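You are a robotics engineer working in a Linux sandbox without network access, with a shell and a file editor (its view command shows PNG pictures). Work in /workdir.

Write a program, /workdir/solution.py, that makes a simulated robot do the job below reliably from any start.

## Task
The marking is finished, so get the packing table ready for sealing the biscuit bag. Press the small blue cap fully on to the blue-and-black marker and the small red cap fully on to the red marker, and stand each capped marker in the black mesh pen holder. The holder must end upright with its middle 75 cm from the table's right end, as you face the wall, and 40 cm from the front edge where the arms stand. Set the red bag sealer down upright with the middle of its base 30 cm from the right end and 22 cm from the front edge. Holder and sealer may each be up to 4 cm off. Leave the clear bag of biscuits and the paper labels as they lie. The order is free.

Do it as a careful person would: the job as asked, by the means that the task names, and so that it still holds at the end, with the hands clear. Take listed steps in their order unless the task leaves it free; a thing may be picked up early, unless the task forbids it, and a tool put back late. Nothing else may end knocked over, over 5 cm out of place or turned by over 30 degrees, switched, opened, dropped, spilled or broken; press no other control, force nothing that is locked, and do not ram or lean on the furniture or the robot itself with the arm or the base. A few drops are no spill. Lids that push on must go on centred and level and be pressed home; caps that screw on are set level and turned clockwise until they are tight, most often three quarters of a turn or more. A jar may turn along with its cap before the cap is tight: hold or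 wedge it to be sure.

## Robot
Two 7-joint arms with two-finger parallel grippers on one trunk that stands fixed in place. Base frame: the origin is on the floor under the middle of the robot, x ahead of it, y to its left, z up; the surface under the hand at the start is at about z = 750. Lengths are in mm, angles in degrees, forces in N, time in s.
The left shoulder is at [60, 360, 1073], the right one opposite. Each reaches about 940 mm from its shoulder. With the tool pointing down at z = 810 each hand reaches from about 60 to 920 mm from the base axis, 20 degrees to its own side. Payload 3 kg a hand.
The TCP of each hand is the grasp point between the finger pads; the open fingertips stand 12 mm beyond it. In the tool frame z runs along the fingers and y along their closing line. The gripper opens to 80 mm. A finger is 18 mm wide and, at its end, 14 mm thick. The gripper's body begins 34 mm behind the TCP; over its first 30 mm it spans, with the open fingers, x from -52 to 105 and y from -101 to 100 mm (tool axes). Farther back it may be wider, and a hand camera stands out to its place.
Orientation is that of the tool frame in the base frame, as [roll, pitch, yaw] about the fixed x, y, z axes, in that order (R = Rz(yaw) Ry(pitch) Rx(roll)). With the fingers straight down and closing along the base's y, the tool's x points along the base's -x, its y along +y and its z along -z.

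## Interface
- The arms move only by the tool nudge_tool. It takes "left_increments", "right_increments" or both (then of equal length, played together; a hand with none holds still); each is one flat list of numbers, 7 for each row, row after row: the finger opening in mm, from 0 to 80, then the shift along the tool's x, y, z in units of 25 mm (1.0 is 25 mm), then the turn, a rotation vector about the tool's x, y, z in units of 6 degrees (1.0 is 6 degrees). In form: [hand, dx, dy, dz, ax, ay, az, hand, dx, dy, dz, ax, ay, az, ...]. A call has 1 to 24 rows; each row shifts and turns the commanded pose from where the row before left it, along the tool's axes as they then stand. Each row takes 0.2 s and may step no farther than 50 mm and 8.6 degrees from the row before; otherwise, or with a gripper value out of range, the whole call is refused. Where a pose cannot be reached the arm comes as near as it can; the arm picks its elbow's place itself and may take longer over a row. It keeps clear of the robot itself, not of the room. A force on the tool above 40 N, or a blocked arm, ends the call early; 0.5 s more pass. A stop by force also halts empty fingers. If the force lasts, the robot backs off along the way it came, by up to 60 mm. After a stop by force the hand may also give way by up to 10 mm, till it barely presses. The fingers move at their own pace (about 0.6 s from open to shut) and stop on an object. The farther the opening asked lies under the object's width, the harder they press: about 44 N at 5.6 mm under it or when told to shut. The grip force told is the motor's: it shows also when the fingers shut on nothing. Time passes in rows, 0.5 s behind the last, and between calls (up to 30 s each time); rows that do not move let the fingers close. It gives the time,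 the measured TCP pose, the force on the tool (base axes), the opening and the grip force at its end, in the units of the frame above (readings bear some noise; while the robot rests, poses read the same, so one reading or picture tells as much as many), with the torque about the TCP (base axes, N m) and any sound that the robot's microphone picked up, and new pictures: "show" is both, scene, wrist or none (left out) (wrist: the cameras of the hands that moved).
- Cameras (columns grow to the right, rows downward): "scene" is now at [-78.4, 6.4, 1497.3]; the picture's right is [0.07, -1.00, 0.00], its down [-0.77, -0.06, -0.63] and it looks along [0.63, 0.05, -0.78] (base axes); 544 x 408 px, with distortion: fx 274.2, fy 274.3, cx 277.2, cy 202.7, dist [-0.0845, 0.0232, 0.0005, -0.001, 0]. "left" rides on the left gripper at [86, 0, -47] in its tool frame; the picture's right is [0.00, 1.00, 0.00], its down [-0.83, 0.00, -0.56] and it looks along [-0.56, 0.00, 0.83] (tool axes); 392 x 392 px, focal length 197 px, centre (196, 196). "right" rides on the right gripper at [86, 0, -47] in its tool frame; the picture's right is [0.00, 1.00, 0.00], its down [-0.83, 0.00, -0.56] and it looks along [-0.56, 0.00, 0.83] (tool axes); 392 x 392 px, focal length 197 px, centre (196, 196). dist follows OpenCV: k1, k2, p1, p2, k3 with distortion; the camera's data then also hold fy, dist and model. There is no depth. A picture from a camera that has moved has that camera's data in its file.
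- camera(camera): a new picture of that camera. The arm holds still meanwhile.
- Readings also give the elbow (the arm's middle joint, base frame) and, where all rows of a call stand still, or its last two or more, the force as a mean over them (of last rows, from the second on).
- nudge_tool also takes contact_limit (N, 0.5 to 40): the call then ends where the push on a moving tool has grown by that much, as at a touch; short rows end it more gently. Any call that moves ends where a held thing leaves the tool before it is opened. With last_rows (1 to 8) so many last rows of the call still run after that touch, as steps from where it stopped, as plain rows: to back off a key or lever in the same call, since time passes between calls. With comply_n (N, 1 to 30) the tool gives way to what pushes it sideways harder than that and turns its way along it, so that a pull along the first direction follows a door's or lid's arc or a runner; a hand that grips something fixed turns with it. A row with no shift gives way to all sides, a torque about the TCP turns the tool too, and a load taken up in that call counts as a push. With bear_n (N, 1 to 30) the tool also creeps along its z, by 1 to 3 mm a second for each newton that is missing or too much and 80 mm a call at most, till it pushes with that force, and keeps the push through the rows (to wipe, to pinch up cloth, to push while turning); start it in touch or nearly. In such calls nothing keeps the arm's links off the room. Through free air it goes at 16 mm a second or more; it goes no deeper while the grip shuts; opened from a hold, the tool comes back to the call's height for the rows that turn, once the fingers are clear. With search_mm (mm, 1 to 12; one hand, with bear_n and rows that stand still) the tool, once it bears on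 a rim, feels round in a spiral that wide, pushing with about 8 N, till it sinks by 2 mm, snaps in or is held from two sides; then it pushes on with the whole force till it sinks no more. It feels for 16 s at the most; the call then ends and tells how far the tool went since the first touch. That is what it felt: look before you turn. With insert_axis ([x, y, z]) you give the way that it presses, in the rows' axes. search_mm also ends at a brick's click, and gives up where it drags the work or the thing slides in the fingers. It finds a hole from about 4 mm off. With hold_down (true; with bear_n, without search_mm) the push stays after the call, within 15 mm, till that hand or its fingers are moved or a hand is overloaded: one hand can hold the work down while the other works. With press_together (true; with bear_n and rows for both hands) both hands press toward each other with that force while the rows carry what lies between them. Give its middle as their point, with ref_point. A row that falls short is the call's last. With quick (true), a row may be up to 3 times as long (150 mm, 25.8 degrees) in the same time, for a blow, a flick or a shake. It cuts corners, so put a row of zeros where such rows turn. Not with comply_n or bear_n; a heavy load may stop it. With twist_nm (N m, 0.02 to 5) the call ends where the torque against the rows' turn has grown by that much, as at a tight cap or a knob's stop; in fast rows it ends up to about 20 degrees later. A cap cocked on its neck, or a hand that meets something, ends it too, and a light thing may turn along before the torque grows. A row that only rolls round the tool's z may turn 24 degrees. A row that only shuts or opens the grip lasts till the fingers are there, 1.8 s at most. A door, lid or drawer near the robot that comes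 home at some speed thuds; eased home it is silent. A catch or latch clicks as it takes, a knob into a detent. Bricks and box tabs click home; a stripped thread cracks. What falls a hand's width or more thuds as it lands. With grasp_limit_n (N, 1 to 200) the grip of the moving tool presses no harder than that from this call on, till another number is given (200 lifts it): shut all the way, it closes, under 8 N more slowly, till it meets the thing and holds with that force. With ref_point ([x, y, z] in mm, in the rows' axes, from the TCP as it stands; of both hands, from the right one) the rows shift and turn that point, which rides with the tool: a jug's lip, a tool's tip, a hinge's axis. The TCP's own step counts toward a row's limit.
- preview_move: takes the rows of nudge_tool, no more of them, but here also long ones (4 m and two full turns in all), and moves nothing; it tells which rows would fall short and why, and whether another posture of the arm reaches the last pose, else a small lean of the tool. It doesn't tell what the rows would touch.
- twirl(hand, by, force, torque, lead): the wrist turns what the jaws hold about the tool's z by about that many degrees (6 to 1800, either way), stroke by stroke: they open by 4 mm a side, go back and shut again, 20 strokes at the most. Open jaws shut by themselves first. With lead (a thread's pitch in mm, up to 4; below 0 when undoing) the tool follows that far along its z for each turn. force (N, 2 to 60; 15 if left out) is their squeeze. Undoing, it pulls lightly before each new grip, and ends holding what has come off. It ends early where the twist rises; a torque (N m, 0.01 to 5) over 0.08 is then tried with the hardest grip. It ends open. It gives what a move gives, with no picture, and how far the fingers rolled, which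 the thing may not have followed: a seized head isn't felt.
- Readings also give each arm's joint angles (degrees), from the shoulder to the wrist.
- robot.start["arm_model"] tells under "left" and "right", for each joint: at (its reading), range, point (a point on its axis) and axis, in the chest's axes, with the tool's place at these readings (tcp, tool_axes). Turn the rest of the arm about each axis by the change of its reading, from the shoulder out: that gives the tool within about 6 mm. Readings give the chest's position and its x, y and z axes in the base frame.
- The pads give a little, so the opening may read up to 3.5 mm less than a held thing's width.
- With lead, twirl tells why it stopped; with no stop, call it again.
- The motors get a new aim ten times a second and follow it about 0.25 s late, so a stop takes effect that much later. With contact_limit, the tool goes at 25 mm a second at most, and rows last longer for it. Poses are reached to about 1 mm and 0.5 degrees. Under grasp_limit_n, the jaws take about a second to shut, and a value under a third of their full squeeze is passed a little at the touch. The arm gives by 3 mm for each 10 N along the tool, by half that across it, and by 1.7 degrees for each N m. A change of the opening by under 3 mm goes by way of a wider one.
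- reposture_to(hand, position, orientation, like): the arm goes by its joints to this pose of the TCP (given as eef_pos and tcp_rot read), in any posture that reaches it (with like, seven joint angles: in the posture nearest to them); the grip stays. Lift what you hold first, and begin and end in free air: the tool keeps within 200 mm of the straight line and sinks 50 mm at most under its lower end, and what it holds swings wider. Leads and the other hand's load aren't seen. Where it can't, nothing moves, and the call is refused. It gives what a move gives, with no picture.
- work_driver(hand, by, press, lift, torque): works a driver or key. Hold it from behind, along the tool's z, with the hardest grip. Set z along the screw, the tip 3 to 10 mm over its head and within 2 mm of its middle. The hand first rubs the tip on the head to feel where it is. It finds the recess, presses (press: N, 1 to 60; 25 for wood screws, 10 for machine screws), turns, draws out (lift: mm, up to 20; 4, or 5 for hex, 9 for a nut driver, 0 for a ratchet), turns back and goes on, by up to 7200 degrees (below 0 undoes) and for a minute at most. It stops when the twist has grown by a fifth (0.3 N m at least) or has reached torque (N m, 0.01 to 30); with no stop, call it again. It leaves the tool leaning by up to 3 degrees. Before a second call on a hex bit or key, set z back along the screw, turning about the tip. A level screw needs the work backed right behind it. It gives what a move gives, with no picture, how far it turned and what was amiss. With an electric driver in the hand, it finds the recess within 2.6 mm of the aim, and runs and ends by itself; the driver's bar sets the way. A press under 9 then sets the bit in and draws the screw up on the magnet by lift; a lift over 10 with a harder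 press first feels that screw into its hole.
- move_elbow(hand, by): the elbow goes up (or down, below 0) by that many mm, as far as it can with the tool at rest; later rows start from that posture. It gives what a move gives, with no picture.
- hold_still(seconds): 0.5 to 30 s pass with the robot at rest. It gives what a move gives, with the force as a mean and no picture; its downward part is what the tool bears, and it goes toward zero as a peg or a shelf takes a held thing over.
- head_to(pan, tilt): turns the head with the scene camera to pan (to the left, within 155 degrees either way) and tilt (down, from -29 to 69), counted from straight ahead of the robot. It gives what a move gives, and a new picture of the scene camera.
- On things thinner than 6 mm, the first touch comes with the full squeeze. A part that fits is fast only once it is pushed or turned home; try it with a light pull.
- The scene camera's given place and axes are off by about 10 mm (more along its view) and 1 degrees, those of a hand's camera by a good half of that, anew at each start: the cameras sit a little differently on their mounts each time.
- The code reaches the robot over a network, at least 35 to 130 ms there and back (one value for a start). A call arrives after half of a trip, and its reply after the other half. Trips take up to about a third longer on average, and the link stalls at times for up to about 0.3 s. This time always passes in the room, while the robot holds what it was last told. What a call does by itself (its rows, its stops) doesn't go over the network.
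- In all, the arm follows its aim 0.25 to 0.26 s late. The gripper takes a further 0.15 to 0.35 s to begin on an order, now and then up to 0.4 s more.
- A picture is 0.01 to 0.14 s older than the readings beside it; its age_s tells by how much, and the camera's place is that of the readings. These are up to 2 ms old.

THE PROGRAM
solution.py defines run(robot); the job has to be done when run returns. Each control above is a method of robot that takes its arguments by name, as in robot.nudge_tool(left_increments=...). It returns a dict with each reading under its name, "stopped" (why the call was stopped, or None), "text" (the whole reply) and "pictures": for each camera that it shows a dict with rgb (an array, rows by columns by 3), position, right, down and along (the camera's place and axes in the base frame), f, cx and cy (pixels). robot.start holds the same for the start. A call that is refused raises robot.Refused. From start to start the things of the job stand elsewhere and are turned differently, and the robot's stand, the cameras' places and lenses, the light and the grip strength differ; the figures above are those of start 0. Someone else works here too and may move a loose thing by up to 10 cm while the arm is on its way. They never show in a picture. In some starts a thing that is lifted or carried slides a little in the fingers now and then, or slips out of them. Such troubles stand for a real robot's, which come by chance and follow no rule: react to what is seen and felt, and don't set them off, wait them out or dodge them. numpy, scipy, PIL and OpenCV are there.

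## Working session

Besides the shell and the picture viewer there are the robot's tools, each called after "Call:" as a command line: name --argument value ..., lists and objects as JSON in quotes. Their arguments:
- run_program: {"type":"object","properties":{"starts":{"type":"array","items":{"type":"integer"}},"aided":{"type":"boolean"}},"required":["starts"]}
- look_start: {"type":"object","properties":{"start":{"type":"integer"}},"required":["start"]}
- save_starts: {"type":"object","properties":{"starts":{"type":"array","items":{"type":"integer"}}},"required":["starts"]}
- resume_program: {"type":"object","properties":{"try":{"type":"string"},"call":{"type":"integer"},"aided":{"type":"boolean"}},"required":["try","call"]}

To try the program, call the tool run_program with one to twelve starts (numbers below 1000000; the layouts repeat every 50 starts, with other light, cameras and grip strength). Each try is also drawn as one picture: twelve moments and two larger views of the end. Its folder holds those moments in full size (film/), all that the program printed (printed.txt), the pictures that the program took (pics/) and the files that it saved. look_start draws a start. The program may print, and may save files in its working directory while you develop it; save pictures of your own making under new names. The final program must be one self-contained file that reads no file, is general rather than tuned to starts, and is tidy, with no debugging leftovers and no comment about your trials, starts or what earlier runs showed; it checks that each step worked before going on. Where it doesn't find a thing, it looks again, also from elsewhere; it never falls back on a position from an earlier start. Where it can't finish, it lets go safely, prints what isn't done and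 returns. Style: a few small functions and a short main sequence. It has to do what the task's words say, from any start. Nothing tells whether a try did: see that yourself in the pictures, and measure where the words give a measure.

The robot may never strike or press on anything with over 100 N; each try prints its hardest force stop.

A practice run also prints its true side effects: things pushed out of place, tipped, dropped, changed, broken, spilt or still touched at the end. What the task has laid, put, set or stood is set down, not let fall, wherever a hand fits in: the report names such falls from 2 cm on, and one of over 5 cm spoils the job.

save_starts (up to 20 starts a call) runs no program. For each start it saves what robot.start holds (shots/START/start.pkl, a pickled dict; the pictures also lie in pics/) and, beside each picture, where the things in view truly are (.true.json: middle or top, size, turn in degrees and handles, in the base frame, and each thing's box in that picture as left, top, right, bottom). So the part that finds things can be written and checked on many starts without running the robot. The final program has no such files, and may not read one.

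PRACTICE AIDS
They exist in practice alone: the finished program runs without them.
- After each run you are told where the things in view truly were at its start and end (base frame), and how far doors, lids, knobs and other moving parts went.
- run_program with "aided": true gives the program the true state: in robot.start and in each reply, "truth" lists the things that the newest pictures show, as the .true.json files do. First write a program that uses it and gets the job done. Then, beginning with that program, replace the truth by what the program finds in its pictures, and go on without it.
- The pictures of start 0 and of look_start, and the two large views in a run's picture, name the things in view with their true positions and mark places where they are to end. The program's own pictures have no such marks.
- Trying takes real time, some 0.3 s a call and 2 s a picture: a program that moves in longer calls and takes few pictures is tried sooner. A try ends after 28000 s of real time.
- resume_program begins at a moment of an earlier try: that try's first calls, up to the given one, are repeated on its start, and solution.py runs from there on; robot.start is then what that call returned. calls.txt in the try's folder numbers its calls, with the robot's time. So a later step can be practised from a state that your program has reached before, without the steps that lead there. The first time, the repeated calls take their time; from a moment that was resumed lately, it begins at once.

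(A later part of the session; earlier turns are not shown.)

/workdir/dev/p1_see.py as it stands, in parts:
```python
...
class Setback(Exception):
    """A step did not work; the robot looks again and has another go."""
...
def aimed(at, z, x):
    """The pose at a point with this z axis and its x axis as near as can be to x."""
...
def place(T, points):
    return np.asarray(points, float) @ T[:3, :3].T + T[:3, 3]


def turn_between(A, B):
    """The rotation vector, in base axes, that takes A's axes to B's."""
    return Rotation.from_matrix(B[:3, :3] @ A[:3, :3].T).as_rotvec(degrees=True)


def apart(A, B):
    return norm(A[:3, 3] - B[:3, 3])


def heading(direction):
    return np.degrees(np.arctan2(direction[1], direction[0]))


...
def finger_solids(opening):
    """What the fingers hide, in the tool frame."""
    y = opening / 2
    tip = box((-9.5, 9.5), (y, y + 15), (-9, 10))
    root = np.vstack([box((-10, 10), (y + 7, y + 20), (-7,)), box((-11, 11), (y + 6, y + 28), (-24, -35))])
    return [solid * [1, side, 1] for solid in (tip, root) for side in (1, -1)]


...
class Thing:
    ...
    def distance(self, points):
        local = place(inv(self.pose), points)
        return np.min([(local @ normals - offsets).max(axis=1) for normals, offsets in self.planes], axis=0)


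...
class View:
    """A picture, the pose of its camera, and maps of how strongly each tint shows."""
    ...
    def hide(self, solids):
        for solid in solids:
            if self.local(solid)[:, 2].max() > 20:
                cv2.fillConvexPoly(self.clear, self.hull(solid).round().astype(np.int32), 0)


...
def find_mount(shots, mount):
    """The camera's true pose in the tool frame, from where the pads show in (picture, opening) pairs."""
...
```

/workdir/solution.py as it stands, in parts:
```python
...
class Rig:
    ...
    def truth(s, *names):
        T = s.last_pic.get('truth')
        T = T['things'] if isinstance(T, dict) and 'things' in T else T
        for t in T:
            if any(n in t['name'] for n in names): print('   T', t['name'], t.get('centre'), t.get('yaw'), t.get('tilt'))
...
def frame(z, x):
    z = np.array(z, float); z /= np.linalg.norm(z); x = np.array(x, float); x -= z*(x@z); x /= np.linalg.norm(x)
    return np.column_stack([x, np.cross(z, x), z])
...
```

```bash
cd /workdir; cat dev/p1_see.py
```

```text
"""Get the packing table ready: cap both markers, stand them in the pen holder, place holder and sealer.

Lengths are in mm and angles in degrees; a pose is a 4 x 4 matrix in the base frame.
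"""
from itertools import product

import cv2
import numpy as np
from scipy.optimize import least_squares
from scipy.spatial import ConvexHull
from scipy.spatial.transform import Rotation

TABLE_Z, TABLE_DEPTH, WORK_WIDTH = 750.0, 730.0, 1200.0
GOALS = {"holder": (400.0, 750.0), "sealer": (220.0, 300.0)}  # from the front edge, from the right end
X, Y, Z = np.eye(3)
inv, norm = np.linalg.inv, np.linalg.norm


class Setback(Exception):
    """A step did not work; the robot looks again and has another go."""


# ---------------------------------------------------------------- poses

def pose(at=(0, 0, 0), turn=(0, 0, 0)):
    """The pose at a point, turned by a rotation vector."""
    T = np.eye(4)
    T[:3, :3] = cv2.Rodrigues(np.radians(np.asarray(turn, float)))[0]
    T[:3, 3] = at
    return T


def aimed(at, z, x):
    """The pose at a point with this z axis and its x axis as near as can be to x."""
    z = np.asarray(z, float) / norm(z)
    y = np.cross(z, x)
    y /= norm(y)
    T = pose(at)
    T[:3, :3] = np.column_stack([np.cross(y, z), y, z])
    return T


def place(T, points):
    return np.asarray(points, float) @ T[:3, :3].T + T[:3, 3]


def turn_between(A, B):
    """The rotation vector, in base axes, that takes A's axes to B's."""
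    return Rotation.from_matrix(B[:3, :3] @ A[:3, :3].T).as_rotvec(degrees=True)


def apart(A, B):
    return norm(A[:3, 3] - B[:3, 3])


def heading(direction):
    return np.degrees(np.arctan2(direction[1], direction[0]))


def hand_down(at, yaw=0.0, pitch=0.0):
    """Fingers down, camera toward the robot at yaw 0; pitch swings the fingers away from the camera."""
    return pose(at, Z * yaw) @ pose(turn=Y * (180 - pitch))


# ---------------------------------------------------------------- the things and their shapes

def rod(*rings):
    """A round convex solid along z from (z, radius) pairs."""
    angles = np.linspace(0, 2 * np.pi, 16, endpoint=False)
    return np.array([[r * np.cos(a), r * np.sin(a), z] for z, r in rings for a in angles])


def box(xs, ys, zs):
    return np.array(list(product(xs, ys, zs)), float)


def rounded_square(half, z, corner=10.0):
    ring = pose(turn=Z * 11.25)[:3, :3] @ rod((z, corner)).T
    return ring.T + np.sign(ring.T) * [half - corner, half - corner, 0]


def pad_shape(opening):
    """The dark finger pads, in the tool frame."""
    half = np.array([[8.5, 1.0, -6.5], [8.5, 9.5, -6.5], [8.5, 1.5, 9.0], [8.5, 9.0, 9.0]])
    pad = np.vstack([half, half * [-1, 1, 1]]) + [0, opening / 2, 0]
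    return [("dark", pad), ("dark", pad * [1, -1, 1])]


def finger_solids(opening):
    """What the fingers hide, in the tool frame."""
    y = opening / 2
    tip = box((-9.5, 9.5), (y, y + 15), (-9, 10))
    root = np.vstack([box((-10, 10), (y + 7, y + 20), (-7,)), box((-11, 11), (y + 6, y + 28), (-24, -35))])
    return [solid * [1, side, 1] for solid in (tip, root) for side in (1, -1)]


# A marker's z points to its tip and a cap's z out of its mouth; holder and sealer stand on z = 0.
TIP, MOUTH, CAP_SEAT = 65.0, 13.5, 56.0
HOLDER_RIM, HOLDER_INSIDE, HOLDER_FLOOR = 92.0, 36.5, 4.0
SEALER_ARM = pose((-98, 0, 69), Y * 17.2)
SEATED = pose(Z * CAP_SEAT, Y * 180)
CAP = rod((-MOUTH, 4.1), (-12, 4.4), (MOUTH, 4.8))
DIRECTIONS = np.array([d / norm(d) for d in box(*[range(-2, 3)] * 3) if abs(d).max() == 2])


class Thing:
    """A thing on the table: convex solids, each with the tint that sets it off, and where it is."""

    def __init__(self, kind, colour, shape):
        self.kind, self.colour = kind, colour
        self.name = f"{colour} {kind}" if kind in ("marker", "cap") else kind
        self.pose = None
        self.capped = self.stowed = False
        self.reshape(shape)

    def reshape(self, shape):
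        self.shape, self.planes = shape, []
        for _, solid in shape:
            normals = np.vstack([ConvexHull(solid).equations[:, :3], DIRECTIONS])
            normals = np.unique(normals.round(4), axis=0)
            self.planes.append((normals.T, (solid @ normals.T).max(axis=0)))

    def distance(self, points):
        local = place(inv(self.pose), points)
        return np.min([(local @ normals - offsets).max(axis=1) for normals, offsets in self.planes], axis=0)


def marker_shape(colour, capped=False):
    front = (colour, place(SEATED, CAP)) if capped else ("dark", rod((42, 3.1), (50, 3.1), (56, 1.7)))
    return [(colour, rod((-TIP, 4.2), (-42, 5.1), (-18, 4.6))),
            ("dark" if colour == "blue" else "any", rod((-18, 4.5), (42, 4.5))), front]


def known_things():
    holder = np.vstack([rounded_square(37, 0), rounded_square(41.5, 89), rounded_square(40.5, HOLDER_RIM)])
    base = np.vstack([box((-117, 117), (-34.5, 34.5), (3, 40)), box((-116, 116), (-27, 27), (57,))])
    arm = np.vstack([box((-10, 10), (-11, 11), (-8,)), box((-10, 10), (-18, 18), (220,))])
    things = [Thing("sealer", "red", [("red", base), ("red", place(SEALER_ARM, arm))]),
              Thing("holder", "dark", [("dark", holder)])]
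    things += [Thing("marker", colour, marker_shape(colour)) for colour in ("blue", "red")]
    things += [Thing("cap", colour, [(colour, CAP)]) for colour in ("blue", "red")]
    things += [Thing("bag", "yellow", [("yellow", rod((0, 70), (26, 55)))])]
    return {thing.name: thing for thing in things}


# ---------------------------------------------------------------- seeing

class View:
    """A picture, the pose of its camera, and maps of how strongly each tint shows."""

    def __init__(self, picture, camera):
        self.camera, self.f = camera, picture["f"]
        self.middle = np.array([picture["cx"], picture["cy"]]) - 0.5
        rgb = cv2.GaussianBlur(picture["rgb"].astype(np.float32), (0, 0), 0.6)
        rgb /= np.median(rgb[:len(rgb) * 3 // 5].reshape(-1, 3), axis=0) + 1
        r, g, b = cv2.split(rgb)
        self.tint = {"red": r - 1.5 * g, "blue": b - 1.5 * g, "dark": -g, "any": g,
                     "table": np.log((r + b + 0.1) / (2 * g + 0.1))}
        self.tint["red"] = np.maximum(self.tint["red"], -0.6)
        self.tint["blue"] = np.maximum(self.tint["blue"], -0.6)
        self.patches = {"red": r > 1.45 * np.maximum(g, b) + 0.06, "blue": b > 1.3 * np.maximum(g, r) + 0.05,
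                        "dark": cv2.blur(rgb.max(axis=2), (5, 5)) < 0.3,
                        "yellow": (np.minimum(r, g) > 1.5 * b + 0.05) & (g > 0.7 * r)}
        self.clear = np.ones(g.shape, np.float32)

    def local(self, points):
        return (points - self.camera[:3, 3]) @ self.camera[:3, :3]

    def pixels(self, points):
        local = self.local(points)
        return local[..., :2] / np.maximum(local[..., 2:], 5) * self.f + self.middle

    def on_level(self, pixels, z):
        """Where the rays through these pixels meet the level z."""
        rays = np.insert((pixels - self.middle) / self.f, 2, 1, axis=-1) @ self.camera[:3, :3].T
        return self.camera[:3, 3] + rays * ((z - self.camera[2, 3]) / np.minimum(rays[..., 2:], -0.05))

    def hull(self, solid):
        return cv2.convexHull(self.pixels(solid).clip(-3000, 3000).astype(np.float32))

    def hide(self, solids):
        for solid in solids:
            if self.local(solid)[:, 2].max() > 20:
                cv2.fillConvexPoly(self.clear, self.hull(solid).round().astype(np.int32), 0)


def sample(image, pixels):
    flat = pixels.astype(np.float32).reshape(-1, pixels.shape[-2], 2)
    return cv2.remap(image, flat, None, cv2.INTER_LINEAR).reshape(pixels.shape[:-1])


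def outline(view, shape, T):
    """For each solid: its tint, points of its silhouette (thing's frame) and their outward normals (picture)."""
    solids = [place(T, solid) for _, solid in shape]
    if min(view.local(solid)[:, 2].min() for solid in solids) < 15:
        return
    hulls = [view.hull(solid) for solid in solids]
    for k, (tint, solid) in enumerate(shape):
        flat = view.pixels(solids[k])
        ring = cv2.convexHull(flat.astype(np.float32), returnPoints=False)[:, 0]
        sides = flat[np.roll(ring, -1)] - flat[ring]
        lengths = norm(sides, axis=1) + 1e-9
        ends = np.cumsum(lengths)
        count = int(np.clip(ends[-1] / 2, 12, 70))
        along = (np.arange(count) + 0.5) * ends[-1] / count
        side = np.searchsorted(ends, along)
        share = ((ends[side] - along) / lengths[side])[:, None]
        points = share * solid[ring[side]] + (1 - share) * solid[np.roll(ring, -1)[side]]
        normals = (sides[:, ::-1] * [1, -1] / lengths[:, None])[side]
        outer = np.array([all(cv2.pointPolygonTest(hull, tuple(p), False) < 0
                              for hull in hulls[:k] + hulls[k + 1:])
                          for p in view.pixels(place(T, points)) + normals * 0.7])
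        if outer.any():
            yield tint, points[outer], normals[outer]


def contrast(view, tint, pixels, normals, span):
    """How much more of the tint lies just inside these pixels than just outside."""
    step = sample(view.tint[tint], pixels - normals * span) - sample(view.tint[tint], pixels + normals * span)
    seen = np.minimum(*(sample(view.clear, pixels + normals * s) for s in (-span, span))) > 0.9
    return (abs(step) if tint == "any" else step) * seen, seen


def scan(shape, views, T, shifts, span):
    """The best of the shifted poses by the contrast along the silhouette, and its score."""
    total, count = np.zeros(len(shifts)), np.zeros(len(shifts))
    for view in views:
        for tint, points, normals in outline(view, shape, T):
            step, seen = contrast(view, tint, view.pixels(place(T, points) + shifts[:, None]), normals, span)
            total += step.clip(-0.3, 0.6).sum(axis=1)
            count += seen.sum(axis=1)
    scores = total / (count + 0.3 * count.max() + 1)
    return scores.max(), pose(shifts[scores.argmax()]) @ T


def edges(views, shape, T, reach):
    """Match points of the silhouette to the nearest strong edges, up to so many pixels away."""
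    steps = np.arange(-reach, reach + 0.1, 0.5)
    for view in views:
        for tint, points, normals in outline(view, shape, T):
            pixels = view.pixels(place(T, points))
            step, seen = contrast(view, tint, pixels[:, None] + normals[:, None] * steps[:, None],
                                  normals[:, None], 1.0)
            best = (step * np.exp(-0.5 * (steps / reach) ** 2)).argmax(axis=1)
            strength = step[np.arange(len(best)), best]
            peak = (step - 0.6 * strength[:, None]).clip(0) * (abs(steps - steps[best, None]) < 2.1)
            offset = peak @ steps / (peak.sum(axis=1) + 1e-9)
            keep = seen[:, abs(steps) < 1.1].all(axis=1)
            weight = ((strength - 0.04) / 0.12).clip(0, 1)
            yield view, points[keep], normals[keep], (pixels + normals * offset[:, None])[keep], weight[keep]


def fit(shape, views, T, slack, reaches=(6, 3, 2, 2)):
    """Fit a pose to the views. slack gives how far it may be off along and about its own axes (0: not at all).

    Returns the pose, the share of its visible silhouette that lies on edges, and how many points that is.
    """
    slack = np.asarray(slack, float)
    free, x = np.diag(slack)[slack > 0], np.zeros(np.count_nonzero(slack))

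    def moved(x):
        return T @ pose(*(x @ free).reshape(2, 3))

    def misses(x, matches):
        P = moved(x)
        return [((view.pixels(place(P, points)) - found) * normals).sum(axis=1)
                for view, points, normals, found, _ in matches]

    for reach in reaches:
        matches = list(edges(views, shape, moved(x), reach))
        weights = np.concatenate([[]] + [match[4] for match in matches])
        if len(weights) < 8:
            return T, 0.0, 0
        x = least_squares(lambda x: np.r_[np.concatenate(misses(x, matches)) * weights, x], x,
                          loss="cauchy", f_scale=max(0.7, reach / 4), x_scale="jac", max_nfev=12).x
    good = (abs(np.concatenate(misses(x, matches))) < 1.3) & (weights > 0.4)
    return moved(x), good.mean(), good.sum()


def grid(*axes):
    return box(*[np.arange(-reach, reach + 0.01, step) for reach, step in axes])


def find_mount(shots, mount):
    """The camera's true pose in the tool frame, from where the pads show in (picture, opening) pairs."""
    views = [View(picture, np.eye(4)) for picture, _ in shots]
    shape = pad_shape(np.median([opening for _, opening in shots]))
    _, tool = scan(shape, views, inv(mount), grid((13, 1.3), (13, 1.3), (39, 3)), 3)
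    shape = [(tint, place(tool, solid)) for tint, solid in shape]
    shift, share, _ = fit(shape, views, np.eye(4), (8, 8, 20, 0.12, 0.12, 0.3))
    return inv(shift @ tool), share


def find_table(views):
    """The pose of the table's front right corner, from the two edges at which its colour ends."""
    along, best = np.arange(-1000.0, 1000.0, 3), (0, None)
    ground = box(along, along, (0,)).reshape(len(along), len(along), 3)
    for yaw in range(-12, 13, 2):
        T = pose((500, -300, TABLE_Z), Z * yaw)
        peaks = []
        for axis in (0, 1):
            total = count = 0
            for view in views:
                pixels = view.pixels(place(T, ground[150:-150, 150:-150]))
                tint, seen = sample(view.tint["table"], pixels), sample(view.clear, pixels) > 0.9
                tint, seen = np.moveaxis(tint, axis, 0), np.moveaxis(seen, axis, 0)
                both = seen[6:] & seen[:-6]
                total = total + ((tint[6:] - tint[:-6]).clip(-0.15, 0.15) * both).sum(axis=1)
                count = count + both.sum(axis=1)
            scores = np.convolve(total / (count + 100), np.ones(5) / 5, "same")
            peaks.append((scores.max(), along[153 + scores.argmax()]))
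        if min(score for score, _ in peaks) > 0.015 and peaks[0][0] + peaks[1][0] > best[0]:
            best = peaks[0][0] + peaks[1][0], T @ pose((peaks[0][1], peaks[1][1], 0))
    return best[1]


def blobs(view, colour, z, areas):
    """Patches of a colour whose area on the level z is in this range: their middles and headings."""
    count, labels, stats, _ = cv2.connectedComponentsWithStats((view.patches[colour] * view.clear).astype(np.uint8))
    for k in 1 + np.flatnonzero(stats[1:, 4] >= 4):
        points = view.on_level(np.argwhere(labels == k)[:, ::-1].astype(float), z)
        middle = points.mean(axis=0)
        if areas[0] < len(points) * (view.local(middle)[2] / view.f) ** 2 < areas[1]:
            yield middle, heading(np.linalg.svd(points - middle, full_matrices=False)[2][0])


def lying(at, yaw):
    return aimed((*at[:2], TABLE_Z + 4.9), pose(turn=Z * yaw)[:3, 0], Z)


def guesses(thing, view):
    """For each patch that could be the thing: its middle, poses to start from, and how far to look around them."""
    if thing.kind == "sealer":
        for at, _ in blobs(view, "red", TABLE_Z + 70, (4000, 90000)):
            yield at, [pose((*at[:2], TABLE_Z), Z * yaw) for yaw in range(0, 360, 12)], (108, 9)
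    elif thing.kind == "holder":
        for at, _ in blobs(view, "dark", TABLE_Z + 35, (1800, 25000)):
            yield at, [pose((*at[:2], TABLE_Z), Z * yaw) for yaw in range(0, 90, 9)], (48, 4)
    elif thing.kind == "marker":
        for at, yaw in blobs(view, thing.colour, TABLE_Z + 5, (130, 1000)):
            turns = [yaw + flip + off for flip in (0, 180) for off in (-8, -4, 0, 4, 8)]
            yield at, [lying(at, turn) @ pose(Z * 41.5) for turn in turns], (8, 2)
    else:
        for at, _ in blobs(view, thing.colour, TABLE_Z + MOUTH, (20, 520)):
            yield at, [aimed(at, -Z, X)], (8, 2)
        for at, yaw in blobs(view, thing.colour, TABLE_Z + 5, (60, 520)):
            yield at, [lying(at, yaw + off) for off in (-15, 0, 15)], (6, 2)


def is_lying(T):
    return abs(T[2, 2]) < 0.5


def fit_on_table(thing, views, T):
    slack = (0, 15, 15, 12, 0, 0) if is_lying(T) else (15, 15, 0, 0, 0, 0 if thing.kind == "cap" else 12)
    return fit(thing.shape, views, T, slack)


def find(thing, views, table, others):
    """The pose of a thing on the table, or None. Patches that are part of the other things are passed over."""
    tried, found = [], []
    for view in views:
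        taken = [view.hull(place(other.pose, solid)) for other in others for _, solid in other.shape
                 if other.colour == thing.colour or other.kind in ("sealer", "holder")]
        for at, poses, around in guesses(thing, view):
            depth, width, _ = place(inv(table), at)
            if not (-60 < depth < TABLE_DEPTH and -60 < width < WORK_WIDTH):
                continue
            if any(cv2.pointPolygonTest(hull, tuple(view.pixels(at)), True) > -1.5 for hull in taken):
                continue
            if any(norm(at - before) < 0.7 * around[0] for before in tried):
                continue
            tried.append(at)
            shifts = grid(around, around, (0, 1))
            _, T = max((scan(thing.shape, views, T, shifts, 1 + around[1] / 3) for T in poses), key=lambda s: s[0])
            found.append(fit_on_table(thing, views, T))
    T, share, count = max(found, key=lambda f: f[1] * min(f[2], 40), default=(None, 0, 0))
    thing.dbg = (round(share, 2), count, len(found))
    return T if share > 0.55 and count >= 10 else None


def find_biscuits(views, table):
    spots = [at for view in views for at, _ in blobs(view, "yellow", TABLE_Z + 10, (80, 9000))
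             if 0 < place(inv(table), at)[0] < TABLE_DEPTH and 0 < place(inv(table), at)[1] < WORK_WIDTH]
    return pose((*np.median(spots, axis=0)[:2], TABLE_Z)) if spots else None
```

```bash
cd /workdir; cat dev/lib0.py; cat tools_truth.py; cat dev/mont.py; cat dev/t_pad.py
```

```text
import numpy as np, cv2, pickle
from scipy.spatial.transform import Rotation as Rot

def tool_rot(yaw=0.0, pitch=0.0, roll=0.0):
    """fingers down, camera toward the robot at yaw 0; pitch>0 points fingers forward (away from camera)"""
    base = np.diag([-1.0, 1.0, -1.0])
    return Rot.from_euler('z', yaw, degrees=True).as_matrix() @ Rot.from_euler('y', -pitch, degrees=True).as_matrix() @ Rot.from_euler('x', roll, degrees=True).as_matrix() @ base

class Rig:
    def __init__(s, robot):
        s.robot = robot; s.last = robot.start; s.grip = {h: robot.start[h+'_gripper_width'] if robot.start[h+'_gripper_width']>75 else 0 for h in ('left','right')}
        s.grip = {h:min(80,g) for h,g in s.grip.items()}
        s.n = 0
        s.cmd = {h: s.pose(h) for h in ('left','right')}
    def pose(s, h):
        return np.array(s.last[h+'_eef_pos'], float), Rot.from_euler('xyz', s.last[h+'_tcp_rot'], degrees=True).as_matrix()
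    def call(s, name, **kw):
        s.last = getattr(s.robot, name)(**kw)
        if s.last.get('stopped'): print('STOP', name, s.last['stopped'])
        return s.last
    def move(s, h, p=None, R=None, grip=None, step=40, turn=8, tail=0, **kw):
        p0, R0 = s.cmd[h]
        p = p0 if p is None else np.array(p, float); R = R0 if R is None else R
        if grip is not None: s.grip[h] = grip
        rv = Rot.from_matrix(R0.T @ R).as_rotvec()
        n = int(max(1, np.ceil(np.linalg.norm(p-p0)/step), np.ceil(np.degrees(np.linalg.norm(rv))/turn)))
        rows = []
        for i in range(n):
            Ri = R0 @ Rot.from_rotvec(rv*i/n).as_matrix()
            rows.append([s.grip[h], *(Ri.T @ (p-p0)/n/25), *(np.degrees(rv)/n/6)])
        rows += [[s.grip[h],0,0,0,0,0,0]]*tail
        for i in range(0, len(rows), 24):
            r = s.call('nudge_tool', **{h+'_increments': [float(x) for row in rows[i:i+24] for x in row]}, **kw)
            if r['stopped']: break
        q, Q = s.pose(h)
        s.cmd[h] = (q, Q) if r['stopped'] else (p, R)
        s.err = q-p
        if s.v: s.say(h)
        return r
    v = False
    def say(s, h, tag=''):
        r = s.last
        print(tag, h[0], r[h+'_eef_pos'], 'e', np.round(s.pose(h)[0]-s.cmd[h][0],1), 'F', r[h+'_force'], 'T', r[h+'_ft_torque'], 'w', r[h+'_gripper_width'], r[h+'_grip_force'], 'q', np.round(r[h+'_joint angles']).astype(int))
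    def fine(s, h, p, R=None, n=3, tol=0.4):
        R = s.cmd[h][1] if R is None else R
        for i in range(n):
            q, Q = s.pose(h)
            if np.linalg.norm(q-p) < tol: break
            s.move(h, s.cmd[h][0] + p - q, R)
            print('  fine', np.round(s.pose(h)[0]-p,1))
    def truth(s, *names):
        T = s.last_pic.get('truth')
        T = T['things'] if isinstance(T, dict) and 'things' in T else T
        for t in T:
            if any(n in t['name'] for n in names): print('   T', t['name'], t.get('centre'), t.get('yaw'), t.get('tilt'))
    def look(s, cam, name=None):
        r = dict(s.last); r.update(s.robot.camera(camera=cam))
        pic = r['pictures'][cam]
        s.n += 1; s.last_pic = r
        pickle.dump({k:v for k,v in r.items()}, open(f'{s.n:02d}_{name or cam}.pkl','wb'))
        return pic

def frame(z, x):
    z = np.array(z, float); z /= np.linalg.norm(z); x = np.array(x, float); x -= z*(x@z); x /= np.linalg.norm(x)
    return np.column_stack([x, np.cross(z, x), z])
import json,sys,pickle
def truth(s):
    T={}
    for c in ['scene','left','right']:
        for t in json.load(open(f'/workdir/shots/{s}/pics/000_{c}.true.json'))['things']:
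            T.setdefault(t['name'],t)
    return T
if __name__=='__main__':
  for s in range(40):
    T=truth(s); d=pickle.load(open(f'shots/{s}/start.pkl','rb'))
    def f(n):
        t=T.get(n)
        if not t: return '   ---   '
        c=t.get('centre',t.get('top'))
        return f"{c[0]:.0f},{c[1]:.0f},{c[2]:.0f} y{t.get('yaw',0):.0f} t{t.get('tilt',0)}"
    print(s,'|',' | '.join(f(n) for n in ['packing table','mesh pen holder','bag sealer','blue marker pen','blue marker cap','red marker pen','red marker cap','chocolate tart','sticky label']))
  names=set()
  for s in range(40): 
    for n,t in truth(s).items(): names.add((n,str(t.get('size'))))
  print(sorted(names))
import sys,glob
from PIL import Image, ImageDraw
# usage: mont.py out cols scale files...
out,cols,sc=sys.argv[1],int(sys.argv[2]),float(sys.argv[3]); fs=sys.argv[4:]
ims=[Image.open(f).convert('RGB') for f in fs]
w=int(max(i.width for i in ims)*sc); h=int(max(i.height for i in ims)*sc)
W=Image.new('RGB',(w*cols,h*((len(ims)+cols-1)//cols)))
for k,(f,i) in enumerate(zip(fs,ims)):
    i=i.resize((int(i.width*sc),int(i.height*sc)),Image.BICUBIC).point(lambda v:int(255*(v/255)**0.7))
    ImageDraw.Draw(i).text((3,3),'/'.join(f.split('/')[-3:]).replace('/pics',''),fill=(255,255,0))
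    W.paste(i,(w*(k%cols),h*(k//cols)))
W.save(out)
import sys; sys.path.insert(0,'dev')
import p1_see as S
from p1_see import *
from calfit import PN,RN,pickle,glob
np.set_printoptions(precision=2,suppress=True,linewidth=150)
cal=pickle.load(open('tmp/cal.pkl','rb'))
N=np.eye(4); N[:3,:3]=RN; N[:3,3]=PN
data=[]
for run in ['009_start0','009_start1','009_start4']:
  for h in ['left','right']:
    x=cal[run,h,0]; M=N@pose(x[:3],x[3:6])
    ds=[pickle.load(open(f,'rb')) for f in sorted(glob.glob(f'runs/{run}/*_{h}.pkl'))[:7]]
    data.append((run,h,M,[(d['pictures'][h],d[h+'_gripper_width']) for d in ds]))
def shape(p,w):
    half=p.reshape(-1,3)
    pad=np.vstack([half,half*[-1,1,1]])+[0,w/2,0]
    return [('dark',pad),('dark',pad*[1,-1,1])]
p=np.array([[8.5,1,-6.5],[8.5,9.5,-6.5],[8.5,1.5,8],[8.5,9,8],[5,.5,9]]).ravel()
V=[(View(pic,M),w) for _,_,M,sh in data for pic,w in sh if w>70]
from scipy.optimize import minimize
V=V[::3]
def cost(p):
    c=0;n=0
    for v,w in V:
        for view,pts,nr,found,wt in edges([v],shape(p,w),np.eye(4),3):
            m=((view.pixels(pts)-found)*nr).sum(1); c+=np.log1p((m/.7)**2).sum(); n+=len(m)
    return c/n
print(cost(p))
r=minimize(cost,p,method='Powell',options=dict(maxfev=1500,xtol=.03,ftol=1e-3),bounds=[(a-2.5,a+2.5) for a in p]); p=r.x; print(r.fun,p.reshape(-1,3).round(1).tolist())
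S.pad_shape=lambda w:shape(p.round(1),w)
for run,h,M,sh in data:
    m,q=find_mount([s for s in sh[:3]],N); E=inv(M)@m
    print(run,h,E[:3,3],turn_between(np.eye(4),E),round(q,2),'at tcp',place(M@inv(m),[0,0,10])-[0,0,10],'at 60',place(M@inv(m),[0,0,60])-[0,0,60])
```

```bash
cd /workdir; python - <<'E'
import re
s=open('dev/p1_see.py').read()
s=s.replace("half = np.array([[8.5, 1.0, -6.5], [8.5, 9.5, -6.5], [8.5, 1.5, 9.0], [8.5, 9.0, 9.0]])","half = np.array([[9.5, 0.5, -6.1], [9.7, 8.7, -6.4], [7.1, 3.9, 9.7], [8.5, 9.4, 8.3], [6.9, -0.3, 9.8]])")
open('dev/p1_see.py','w').write(s)
E
python dev/mont.py tmp/m.png 3 1.2 start0/pics/000_scene.png start0/pics/000_left.png start0/pics/000_right.png; cat dev/calfit.py; cat dev/e5.py; ls runs/009_start0 runs/008_start0; python - <<'E'
import pickle,json
d=pickle.load(open('/workdir/shots/0/start.pkl','rb'))
print(d.keys()); print(json.dumps(d['arm_model'])[:3000])
print({k:v for k,v in d['pictures']['left'].items() if k!='rgb'})
E
```

```text
import pickle,glob,numpy as np,cv2
from scipy.spatial.transform import Rotation as Rot
from scipy.optimize import least_squares
np.set_printoptions(precision=2,suppress=True,linewidth=150)
A=np.radians(34.2)
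RN=np.array([[0,1,0],[-np.cos(A),0,-np.sin(A)],[-np.sin(A),0,np.cos(A)]]).T
PN=np.array([85.7,0,-47.6])
def cam(d,h,x):
    R=Rot.from_euler('xyz',d[h+'_tcp_rot'],degrees=True).as_matrix(); p=np.array(d[h+'_eef_pos'])
    return p+R@(PN+RN@x[:3]), R@RN@Rot.from_rotvec(np.radians(x[3:6])).as_matrix()
def proj(c,P,f=197.1):
    q=(np.atleast_2d(P)-c[0])@c[1]; return q[:,:2]/q[:,2:]*f+195.5
def fit(run,h,free_f):
    obs=[]
    for f in sorted(glob.glob(f'runs/{run}/*_{h}.pkl')):
        d=pickle.load(open(f,'rb')); im=d['pictures'][h]['rgb'].astype(float)
        o={'009_start0':[400,-570],'009_start1':[350,-620],'009_start4':[350,-620]}[run]
        L=np.log(im+4); 
        for c,ch in (([o[0]+250,o[1]+770,763.5],2),([o[0]+220,o[1]+470,763.5],0)):
            c=np.array(c,float); cm=cam(d,h,np.zeros(6))
            if (c-cm[0])@cm[1][:,2]<30: continue
            uv=proj(cm,c)[0]
            k=cv2.GaussianBlur(L[...,ch]-L[...,1],(0,0),.8); k-=np.median(k)
            n,lab,st,ce=cv2.connectedComponentsWithStats((k>.35).astype(np.uint8))
            if n<2: continue
            i=1+np.argmin(np.linalg.norm(ce[1:]-uv,axis=1))
            if np.linalg.norm(ce[i]-uv)>25 or st[i,4]<10 or st[i,4]>1500: continue
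            b=[st[i,0],st[i,1],st[i,0]+st[i,2],st[i,1]+st[i,3]]
            if min(b)<5 or max(b)>386: continue
            x0,y0,x1,y1=b[0]-4,b[1]-4,b[2]+4,b[3]+4
            g=im[y0:y1,x0:x1,1]; lo=np.percentile(g,8); hi=np.percentile(np.r_[g[0],g[-1],g[:,0],g[:,-1]],30)
            if np.r_[g[0],g[-1],g[:,0],g[:,-1]].min()<0.55*hi: continue
            w=np.clip((0.75*hi-g)/(0.75*hi-max(lo,0.4*hi)),0,1)
            yy,xx=np.mgrid[y0:y0+g.shape[0],x0:x0+g.shape[1]]
            obs.append((d,c,np.array([(w*xx).sum(),(w*yy).sum()])/w.sum()))
    a=np.linspace(0,2*np.pi,24,endpoint=False); cyl=np.array([[5*np.cos(t),5*np.sin(t),z] for t in a for z in(-13.5,13.5)])
    def res(x):
        r=[]
        for d,c,uv in obs:
            m=cv2.moments(cv2.convexHull((proj(cam(d,h,x),c+cyl,197.1+(x[6] if free_f else 0))-uv).astype(np.float32)))
            r+=[m['m10']/m['m00'],m['m01']/m['m00']]
        return np.array(r)
    s=least_squares(res,np.zeros(7)+.01,loss='soft_l1',f_scale=.3,diff_step=None,x_scale=1,jac=lambda x:np.array([(res(x+e*.05)-res(x-e*.05))/.1 for e in np.eye(7)]).T)
    return s.x,len(obs),np.sqrt(np.mean(res(s.x)**2))
if __name__=='__main__':
  out={}
  for run in ['009_start0','009_start1','009_start4']:
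    for h in ['left','right']:
        for ff in (0,1):
            x,n,e=fit(run,h,ff); print(run,h,x,n,round(e,2))
            out[run,h,ff]=x
  pickle.dump(out,open('tmp/cal.pkl','wb'))
def run(robot):
    g = Rig(robot)
    T={t['name']:t for t in robot.start['truth']}
    tb=np.array(T['packing table']['top'])-[340,670,0]
    cap=tb+[250,770,13.5]
    def view(h, cam_at, yaw, pitch):
        R=tool_rot(yaw,pitch); g.move(h, np.array(cam_at)-R@[86,0,-47], R, tail=1); g.look(h, h)
    for h,other,s in (('left','right',1),('right','left',-1)):
        g.move(other, [450,-s*400,1120])
        y0 = 0 if h=='left' else 30
        g.move(h, [cap[0]-150,cap[1]-50,1080], tool_rot(y0))
        view(h, cap+[-100,0,330], y0, -20)
        view(h, cap+[-30,-130,250], y0, 0)
        view(h, cap+[-130,100,200], y0, 0)
        view(h, cap+[-170,-20,170], y0, 0)
        for w in (40,0,80):
            g.move(h, grip=w, tail=5); g.look(h,h)
        view(h, cap+[-60,-20,170], y0+50, 0)
        view(h, cap+[-100,0,100], y0, 0)
        view(h, cap+[-130,-40,90], y0, 0)
        view(h, cap+[-150,-40,200], y0-50, 0)
        view(h, cap+[-150,0,300], y0, 0)
    if len(T) and abs(T['bag sealer']['yaw']-92)<1:
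        g.move('right',[550,-220,1100],tool_rot(0))
        view('right',[600,-220,1130],0,0)
        view('right',[520,-260,950],0,30)
        view('right',[560,-260,1100],0,0)
        view('right',[690,-260,1180],0,-25)
runs/008_start0:
01_left.pkl
02_left.pkl
03_left.pkl
04_left.pkl
05_right.pkl
06_right.pkl
07_right.pkl
08_scene.pkl
09_right.pkl
10_right.pkl
calls.txt
film
film.png
pics
printed.txt
solution.py

runs/009_start0:
01_left.pkl
02_left.pkl
03_left.pkl
04_left.pkl
05_left.pkl
06_left.pkl
07_left.pkl
08_left.pkl
09_left.pkl
10_left.pkl
11_left.pkl
12_left.pkl
13_right.pkl
14_right.pkl
15_right.pkl
16_right.pkl
17_right.pkl
18_right.pkl
19_right.pkl
20_right.pkl
21_right.pkl
22_right.pkl
23_right.pkl
24_right.pkl
25_right.pkl
26_right.pkl
27_right.pkl
28_right.pkl
calls.txt
film
film.png
pics
printed.txt
solution.py
dict_keys(['stopped', 'text', 'clock', 'left_eef_pos', 'left_tcp_rot', 'left_force', 'left_ft_torque', 'left_gripper_width', 'left_grip_force', 'left_joint angles', 'left_elbow', 'right_eef_pos', 'right_tcp_rot', 'right_force', 'right_ft_torque', 'right_gripper_width', 'right_grip_force', 'right_joint angles', 'right_elbow', 'chest position', 'chest axes', 'head pan, tilt', 'pictures', 'arm_model'])
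{"left": {"at": [8.94, -0.42, 3.27, 117.62, 0.02, 62.8, 12.2], "range": [[-164.0, 164.0], [-99.0, 99.0], [-164.0, 164.0], [6.0, 174.0], [-164.0, 164.0], [-33.0, 179.0], [-209.0, 119.0]], "point": [[60.0, 360.0, 0.0], [60.0, 360.0, 0.0], [57.7, 360.4, 316.0], [138.3, 342.9, 316.6], [509.0, 262.7, 214.5], [509.0, 262.7, 214.5], [595.0, 244.1, 107.5]], "axis": [[0.0, 0.0, -1.0], [0.1554, 0.9879, 0.0], [0.0073, -0.0011, -1.0], [0.2116, 0.9774, 0.0004], [-0.8693, 0.188, 0.457], [0.2114, 0.9774, 0.0001], [-0.0002, 0.0, 1.0]], "slides": [false, false, false, false, false, false, false], "tcp": [595.0, 244.1, 7.5], "tool_axes": [[-1.0, 0.0001, -0.0002], [0.0001, 1.0, 0.0], [0.0002, 0.0, -1.0]]}, "right": {"at": [5.23, 5.03, 4.23, 101.17, -0.38, 73.81, 9.55], "range": [[-164.0, 164.0], [-99.0, 99.0], [-164.0, 164.0], [6.0, 174.0], [-164.0, 164.0], [-33.0, 179.0], [-209.0, 119.0]], "point": [[60.0, -360.0, 0.0], [60.0, -360.0, 0.0], [87.6, -357.5, 314.8], [168.7, -344.0, 307.6], [555.1, -279.6, 279.7], [555.1, -279.6, 279.7], [641.9, -265.0, 172.7]], "axis": [[0.0, 0.0, 1.0], [-0.0911, 0.9958, 0.0], [0.0873, 0.008, 0.9961], [-0.1639, 0.9865, 0.0065], [0.9471, 0.1592, -0.2788], [-0.1658, 0.9862, 0.0], [0.0, 0.0, -1.0]], "slides": [false, false, false, false, false, false, false], "tcp": [641.9, -265.0, 72.7], "tool_axes": [[-1.0, 0.0001, 0.0], [0.0001, 1.0, 0.0], [0.0, 0.0, -1.0]]}}
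{'position': array([ 509.7,  244.7, 1128.1]), 'right': array([6.e-04, 1.e+00, 7.e-04]), 'down': array([ 0.8272, -0.001 ,  0.5619]), 'along': array([ 5.619e-01,  3.000e-04, -8.272e-01]), 'f': 197.1, 'cx': 196.0, 'cy': 196.0, 'age_s': 0.098}
```

View /workdir/tmp/m.png

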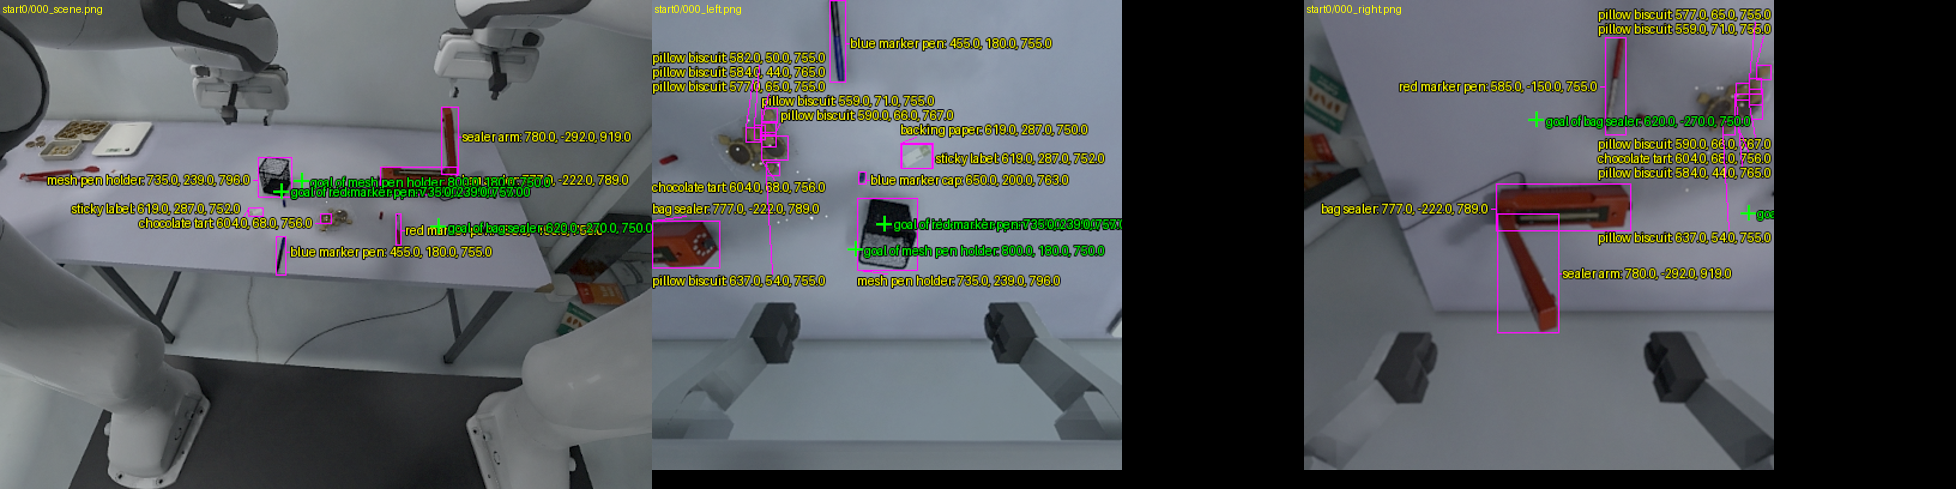

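```bash
cd /workdir; cat > dev/p2_arm.py <<'E'


# ---------------------------------------------------------------- the arms

OPEN, FINGERTIP = 80.0, 12.4
HAND_BALLS = np.array([(0, y, z, 33) for y in (-69, -35, 0, 35, 69) for z in (-67, -96)]
                      + [(0, y, -50, 16) for y in (-86, -52, -17, 17, 52, 86)]
                      + [(86, 0, -57, 22), (55, 0, -68, 22), (0, 0, -140, 50), (0, 0, -195, 55)], float)


def raised(T, by):
    return pose(Z * by) @ T


def glide(A, B, step=40.0, laps=0):
    """The poses of the rows from A to B: a straight line, swinging the tool's axis and rolling about it."""
    axis = np.cross(A[:3, 2], B[:3, 2])
    swing = axis / (norm(axis) + 1e-12) * np.degrees(np.arctan2(norm(axis), A[:3, 2] @ B[:3, 2]))
    roll = heading((inv(pose(turn=swing) @ A) @ B)[:2, 0])
    roll -= 360 * laps * np.sign(roll)
    count = int(np.ceil(max(apart(A, B) / step, (norm(swing) + abs(roll)) / min(8.0, 2 + step / 5)) - 1e-6))
    path = []
    for share in np.arange(1, count + 1) / count:
        path.append(pose(turn=swing * share) @ A @ pose(turn=Z * roll * share))
        path[-1][:3, 3] = A[:3, 3] + (B[:3, 3] - A[:3, 3]) * share
    return path


class Arm:
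    """One arm with its gripper and camera. It may hold a thing (load) at a pose in the tool frame (hold)."""

    def __init__(self, cell, side):
        start = cell.robot.start
        self.cell, self.side, self.outward = cell, side, 1 if side == "left" else -1
        self.model = {key: np.array(value, float) for key, value in start["arm_model"][side].items()}
        self.chest = aimed(start["chest position"], start["chest axes"][2], start["chest axes"][0])
        self.opening, self.load, self.hold = OPEN, None, None
        self.correction = np.eye(4)

    def read(self, what):
        return np.array(self.cell.readings[f"{self.side}_{what}"], float)

    @property
    def pose(self):
        return pose(self.read("eef_pos"), Rotation.from_euler("xyz", self.read("tcp_rot"), True).as_rotvec(True))

    @property
    def other(self):
        return self.cell.right if self.side == "left" else self.cell.left

    # -- where it can go

    def chain(self, joints):
        """The tool's pose, and a point and the axis of each joint, at these joint angles."""
        T, points, axes = self.chest, [], []
        for point, axis, angle in zip(self.model["point"], self.model["axis"], joints - self.model["at"]):
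            points.append(place(T, point))
            axes.append(T[:3, :3] @ axis)
            turn = pose(turn=axis * angle)
            turn[:3, 3] = point - turn[:3, :3] @ point
            T = T @ turn
        tool = aimed(self.model["tcp"], self.model["tool_axes"][2], self.model["tool_axes"][0])
        return T @ tool, np.array(points), np.array(axes)

    def solve(self, goal, joints):
        """Joint angles near these that reach the goal well inside their ranges, or None."""
        low, high = self.model["range"].T
        for _ in range(6):
            T, points, axes = self.chain(joints)
            miss = np.r_[(goal[:3, 3] - T[:3, 3]) / 300, np.radians(turn_between(T, goal))]
            if norm(miss) < 0.006:
                return joints if (low + 8 < joints).all() and (joints < high - 8).all() and joints[3] > 42 else None
            jacobian = np.hstack([np.cross(axes, T[:3, 3] - points) / 300, axes]).T
            joints = joints + np.degrees(jacobian.T @ np.linalg.solve(jacobian @ jacobian.T + 0.002 * np.eye(6), miss))
        return None

    def hand_balls(self, opening):
        """Balls (x, y, z, radius) that fill the hand and what it holds, in the tool frame."""
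        fingers = [(x, side * (opening / 2 + y), z, r) for side in (1, -1)
                   for x, y, z, r in ((-3, 7, 5, 7.4), (3, 7, 5, 7.4), (0, 10, -10, 11), (0, 14, -25, 13))]
        load = np.insert(place(self.hold, self.load.filling), 3, 0, axis=1) if self.load else np.zeros((0, 4))
        return np.vstack([HAND_BALLS, fingers, load])

    def link_balls(self, joints):
        _, points, _ = self.chain(joints)
        links = [np.linspace(points[a], points[b], count) for a, b, count in ((1, 3, 4), (3, 5, 7))]
        return np.insert(np.vstack(links), 3, 66, axis=1)

    def balls(self, path, opening):
        hand = self.hand_balls(opening)
        return np.vstack([np.column_stack([place(T, hand[:, :3]), hand[:, 3]]) for T in path])

    def body(self):
        return np.vstack([self.balls([self.pose], self.read("gripper_width")),
                          self.link_balls(self.read("joint angles"))])

    def room(self, balls, ignore=()):
        """How far the balls stay from the things on the table, the wall and the other arm."""
        points, radii = balls[:, :3], balls[:, 3]
        gaps = [thing.distance(points) for thing in self.cell.obstacles() if thing not in ignore]
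        gaps.append(TABLE_DEPTH - place(inv(self.cell.table), points)[:, 0])
        if self.other not in ignore:
            other = self.other.body()
            gaps.append((cdist(points, other[:, :3]) - other[:, 3]).min(axis=1) - 15)
        return (np.min(gaps, axis=0) - radii).min()

    def follow(self, path, joints, margin, opening, ignore=()):
        """The joint angles at the end of a path that is in reach and clear by the margin, else None."""
        if not path:
            return joints
        balls = self.balls(path, opening)
        if (balls[:, 2] - balls[:, 3]).min() < TABLE_Z - 4 or self.room(balls, ignore) < margin:
            return None
        links = []
        for T in path:
            joints = self.solve(T, joints)
            if joints is None:
                return None
            links.append(self.link_balls(joints))
        return joints if self.room(np.vstack(links), ignore) >= margin else None

    def routes(self, goal, step):
        """Paths to the goal: the straight one first, then ever higher ones, then ones by way of the arm's own side."""
        start = self.pose
        for aside, height in product((False, True), (0, 830, 890, 960, 1030, 1110, 1190)):
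            up, over = (raised(T, max(0, height - T[2, 3])) for T in (start, goal))
            middle = up.copy()
            if aside:
                middle[:2, 3] = 470, 260 * self.outward
            if height == 0 or height > min(start[2, 3], goal[2, 3]):
                for laps in (0, 1):
                    yield (glide(start, up, step) + glide(up, middle, step) + glide(middle, over, step, laps)
                           + glide(over, goal, step))

    def plan(self, options, opening, ignore=(), step=40.0):
        """Of options (a pose to go to, then poses to pass straight through), the first that has a clear way.

        Returns its number and the path to its first pose. The straight legs may touch what is to be ignored.
        """
        joints, present = self.read("joint angles"), self.room(self.body())
        for margin in (22, 10, 3):
            for number, (goal, *legs) in enumerate(options):
                onward = [T for A, B in zip([goal] + legs, legs) for T in glide(A, B, 20)]
                if (self.room(self.balls([goal], opening)) < margin
                        or self.room(self.balls([goal] + onward, opening), ignore) < margin / 2
                        or norm(place(goal, Z * -207) - place(self.chest, self.model["point"][0])) > 800):
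                    continue
                for path in self.routes(goal, step):
                    there = self.follow(path, joints, min(margin, present - 2), opening)
                    if there is not None and self.follow(onward, there, margin / 2, opening, ignore) is not None:
                        return number, path
        raise Setback(f"no clear way for the {self.side} arm")

    # -- moving

    def play(self, path, **options):
        """Run rows through these poses; returns why the arm was stopped, or None."""
        poses = [self.pose] + path
        steps = [inv(A) @ B for A, B in zip(poses, poses[1:])]
        rows = [[self.opening, *T[:3, 3] / 25, *turn_between(np.eye(4), T) / 6] for T in steps]
        for first in range(0, len(rows), 24):
            increments = {f"{self.side}_increments": np.ravel(rows[first:first + 24]).tolist()}
            stopped = self.cell.call("nudge_tool", **increments, **options)["stopped"]
            if self.load and self.read("gripper_width") < 0.4 * self.load.width:
                lost = self.load
                lost.pose, self.load = None, None
                raise Setback(f"the {lost.name} slipped out of the fingers")
            if stopped:
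                return stopped
        return None

    def move(self, goal, step=40.0, **options):
        return self.play(glide(self.pose, goal, step), **options)

    def settle(self, goal, within=0.5):
        """Move, and mend the small miss that a move leaves."""
        for _ in range(4):
            if apart(self.pose, goal) < within and norm(turn_between(self.pose, goal)) < 2 * within:
                return
            if self.move(goal):
                raise Setback(f"the {self.side} arm met something")
        if apart(self.pose, goal) > within + 2:
            raise Setback(f"the {self.side} arm fell short")

    def reach(self, options, ignore=(), step=40.0):
        """Go to the first pose of the first option that can be done, and return that option's number."""
        number, path = self.plan(options, self.read("gripper_width") if self.load else self.opening, ignore, step)
        if self.play(path):
            raise Setback(f"the {self.side} arm met something on its way")
        self.settle(options[number][0], 6)
        return number

    def set_fingers(self, opening):
        self.opening = opening
        self.play([self.pose] * 5)
        return float(self.read("gripper_width"))

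    # -- looking

    def snap(self):
        return self.cell.robot.camera(camera=self.side)["pictures"][self.side]

    def calibrate(self, pictures):
        """Correct the camera's given pose from pictures taken with open fingers."""
        given = inv(self.pose) @ camera_pose(pictures[-1])
        mount, share = find_mount(pictures, float(self.read("gripper_width")), given)
        if share > 0.5:
            self.correction = inv(given) @ mount
        return share > 0.5

    def view(self, picture):
        camera = camera_pose(picture) @ self.correction
        view = View(picture, camera)
        tool = camera_pose(picture) @ inv(self.mount)
        view.hide([place(tool, solid) for solid in finger_solids(self.read("gripper_width"))])
        return view

    def look(self):
        return self.view(self.snap())
E
cat > dev/tail.py <<'E'


# ---------------------------------------------------------------- development only
import pickle as _pickle, time as _time, traceback as _tb
np.set_printoptions(precision=1, suppress=True, linewidth=170)
_run = run


class _Spy:
    def __init__(self, robot):
        self._r, self.start, self.Refused, self.log = robot, robot.start, robot.Refused, []
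        self.truth = {t["name"]: t for t in robot.start.get("truth", [])}

    def __getattr__(self, name):
        def call(**kw):
            try:
                reply = getattr(self._r, name)(**kw)
            except self.Refused as e:
                self.log.append((name, kw, str(e)))
                raise
            self.log.append((name, kw, dict(reply)))
            for t in reply.get("truth") or []:
                self.truth[t["name"]] = t
            return reply
        return call


def run(robot):
    global SPY
    SPY = _Spy(robot)
    t0 = _time.process_time()
    try:
        _run(SPY)
    except Exception:
        print(_tb.format_exc()[-900:])
    _pickle.dump((dict(robot.start), SPY.log), open("log.pkl", "wb"))
    print("calls", len(SPY.log), "pics", sum(n == "camera" for n, _, _ in SPY.log), "cpu", round(_time.process_time() - t0))
E
cat runs/009_start0/calls.txt | head -20; cat runs/008_start0/solution.py | tail -32
```

```text
1 2.5 s nudge_tool
2 3.9 s nudge_tool
3 5.4 s nudge_tool
4 5.5 s camera
5 7.3 s nudge_tool
6 7.3 s camera
7 9.6 s nudge_tool
8 9.7 s camera
9 11.3 s nudge_tool
10 11.3 s camera
11 13.5 s nudge_tool
12 13.5 s camera
13 15.7 s nudge_tool
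14 15.7 s camera
15 18.1 s nudge_tool
16 18.2 s camera
17 20.3 s nudge_tool
18 20.4 s camera
19 22.6 s nudge_tool
20 22.6 s camera
    z = np.array(z, float); z /= np.linalg.norm(z); x = np.array(x, float); x -= z*(x@z); x /= np.linalg.norm(x)
    return np.column_stack([x, np.cross(z, x), z])
def run(robot):
    g = Rig(robot)
    u=np.array([0,1,1])/2**.5; P=np.array([500,30,900.])
    RC=g.cmd['left'][1]
    def rep(r):
        pl=g.pose('left')[0]-P; pr=g.pose('right')[0]-P
        print('rel %.1f'%((pl-pr)@u), np.round(RC.T@np.array(r['left_mean force']),1), r.get('heard'))
    for i in range(5):
        r=g.move('left', g.cmd['left'][0]+u*2, tail=3); rep(r)
    print(r['text'][-300:])
    g.move('left', g.cmd['left'][0]-u*3, tail=2)
    g.move('right', grip=50, tail=3); 
    g.move('right', g.cmd['right'][0]-g.cmd['right'][1][:,2]*40); g.look('left'); g.truth('blue')
    g.move('right', [500,-250,1000], tool_rot(90))
    g.move('left', [650,180,1000], tool_rot(0)); g.move('left', [800,180,990]); g.look('left'); g.truth('blue')
    g.move('left', [800,190,895]); g.move('left', [800,190,875], step=1.5, contact_limit=2); g.say('left')
    g.look('left'); g.truth('blue', 'holder')
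    g.move('left', grip=30, tail=3); g.move('left', [800,180,960]); g.look('left'); g.truth('blue', 'holder')
    g.move('left', [600,300,1050])
    # sealer
    c=np.array([777,-222,0.]); R=tool_rot(92-180, 20); a=np.array([np.cos(np.radians(92)),np.sin(np.radians(92)),0])
    g.move('right', [500,-250,1100], tool_rot(0), grip=80)
    g.move('right', c+a*150+[0,0,1080], R); g.say('right')
    p=c+a*0+[0,0,803]
    g.move('right', p-R[:,2]*150, R); g.look('right')
    g.move('right', p-R[:,2]*50, R); g.look('right'); g.say('right')
    g.move('right', p, R, contact_limit=4, step=3); g.say('right'); g.look('right'); g.look('scene')
    g.move('right', grip=0, tail=4); g.say('right')
    g.move('right', p+[0,0,25], step=5, tail=3); g.say('right'); g.look('right'); g.truth('sealer')
    g.call('hold_still', seconds=3);  g.say('right'); g.look('right'); g.truth('sealer')
```

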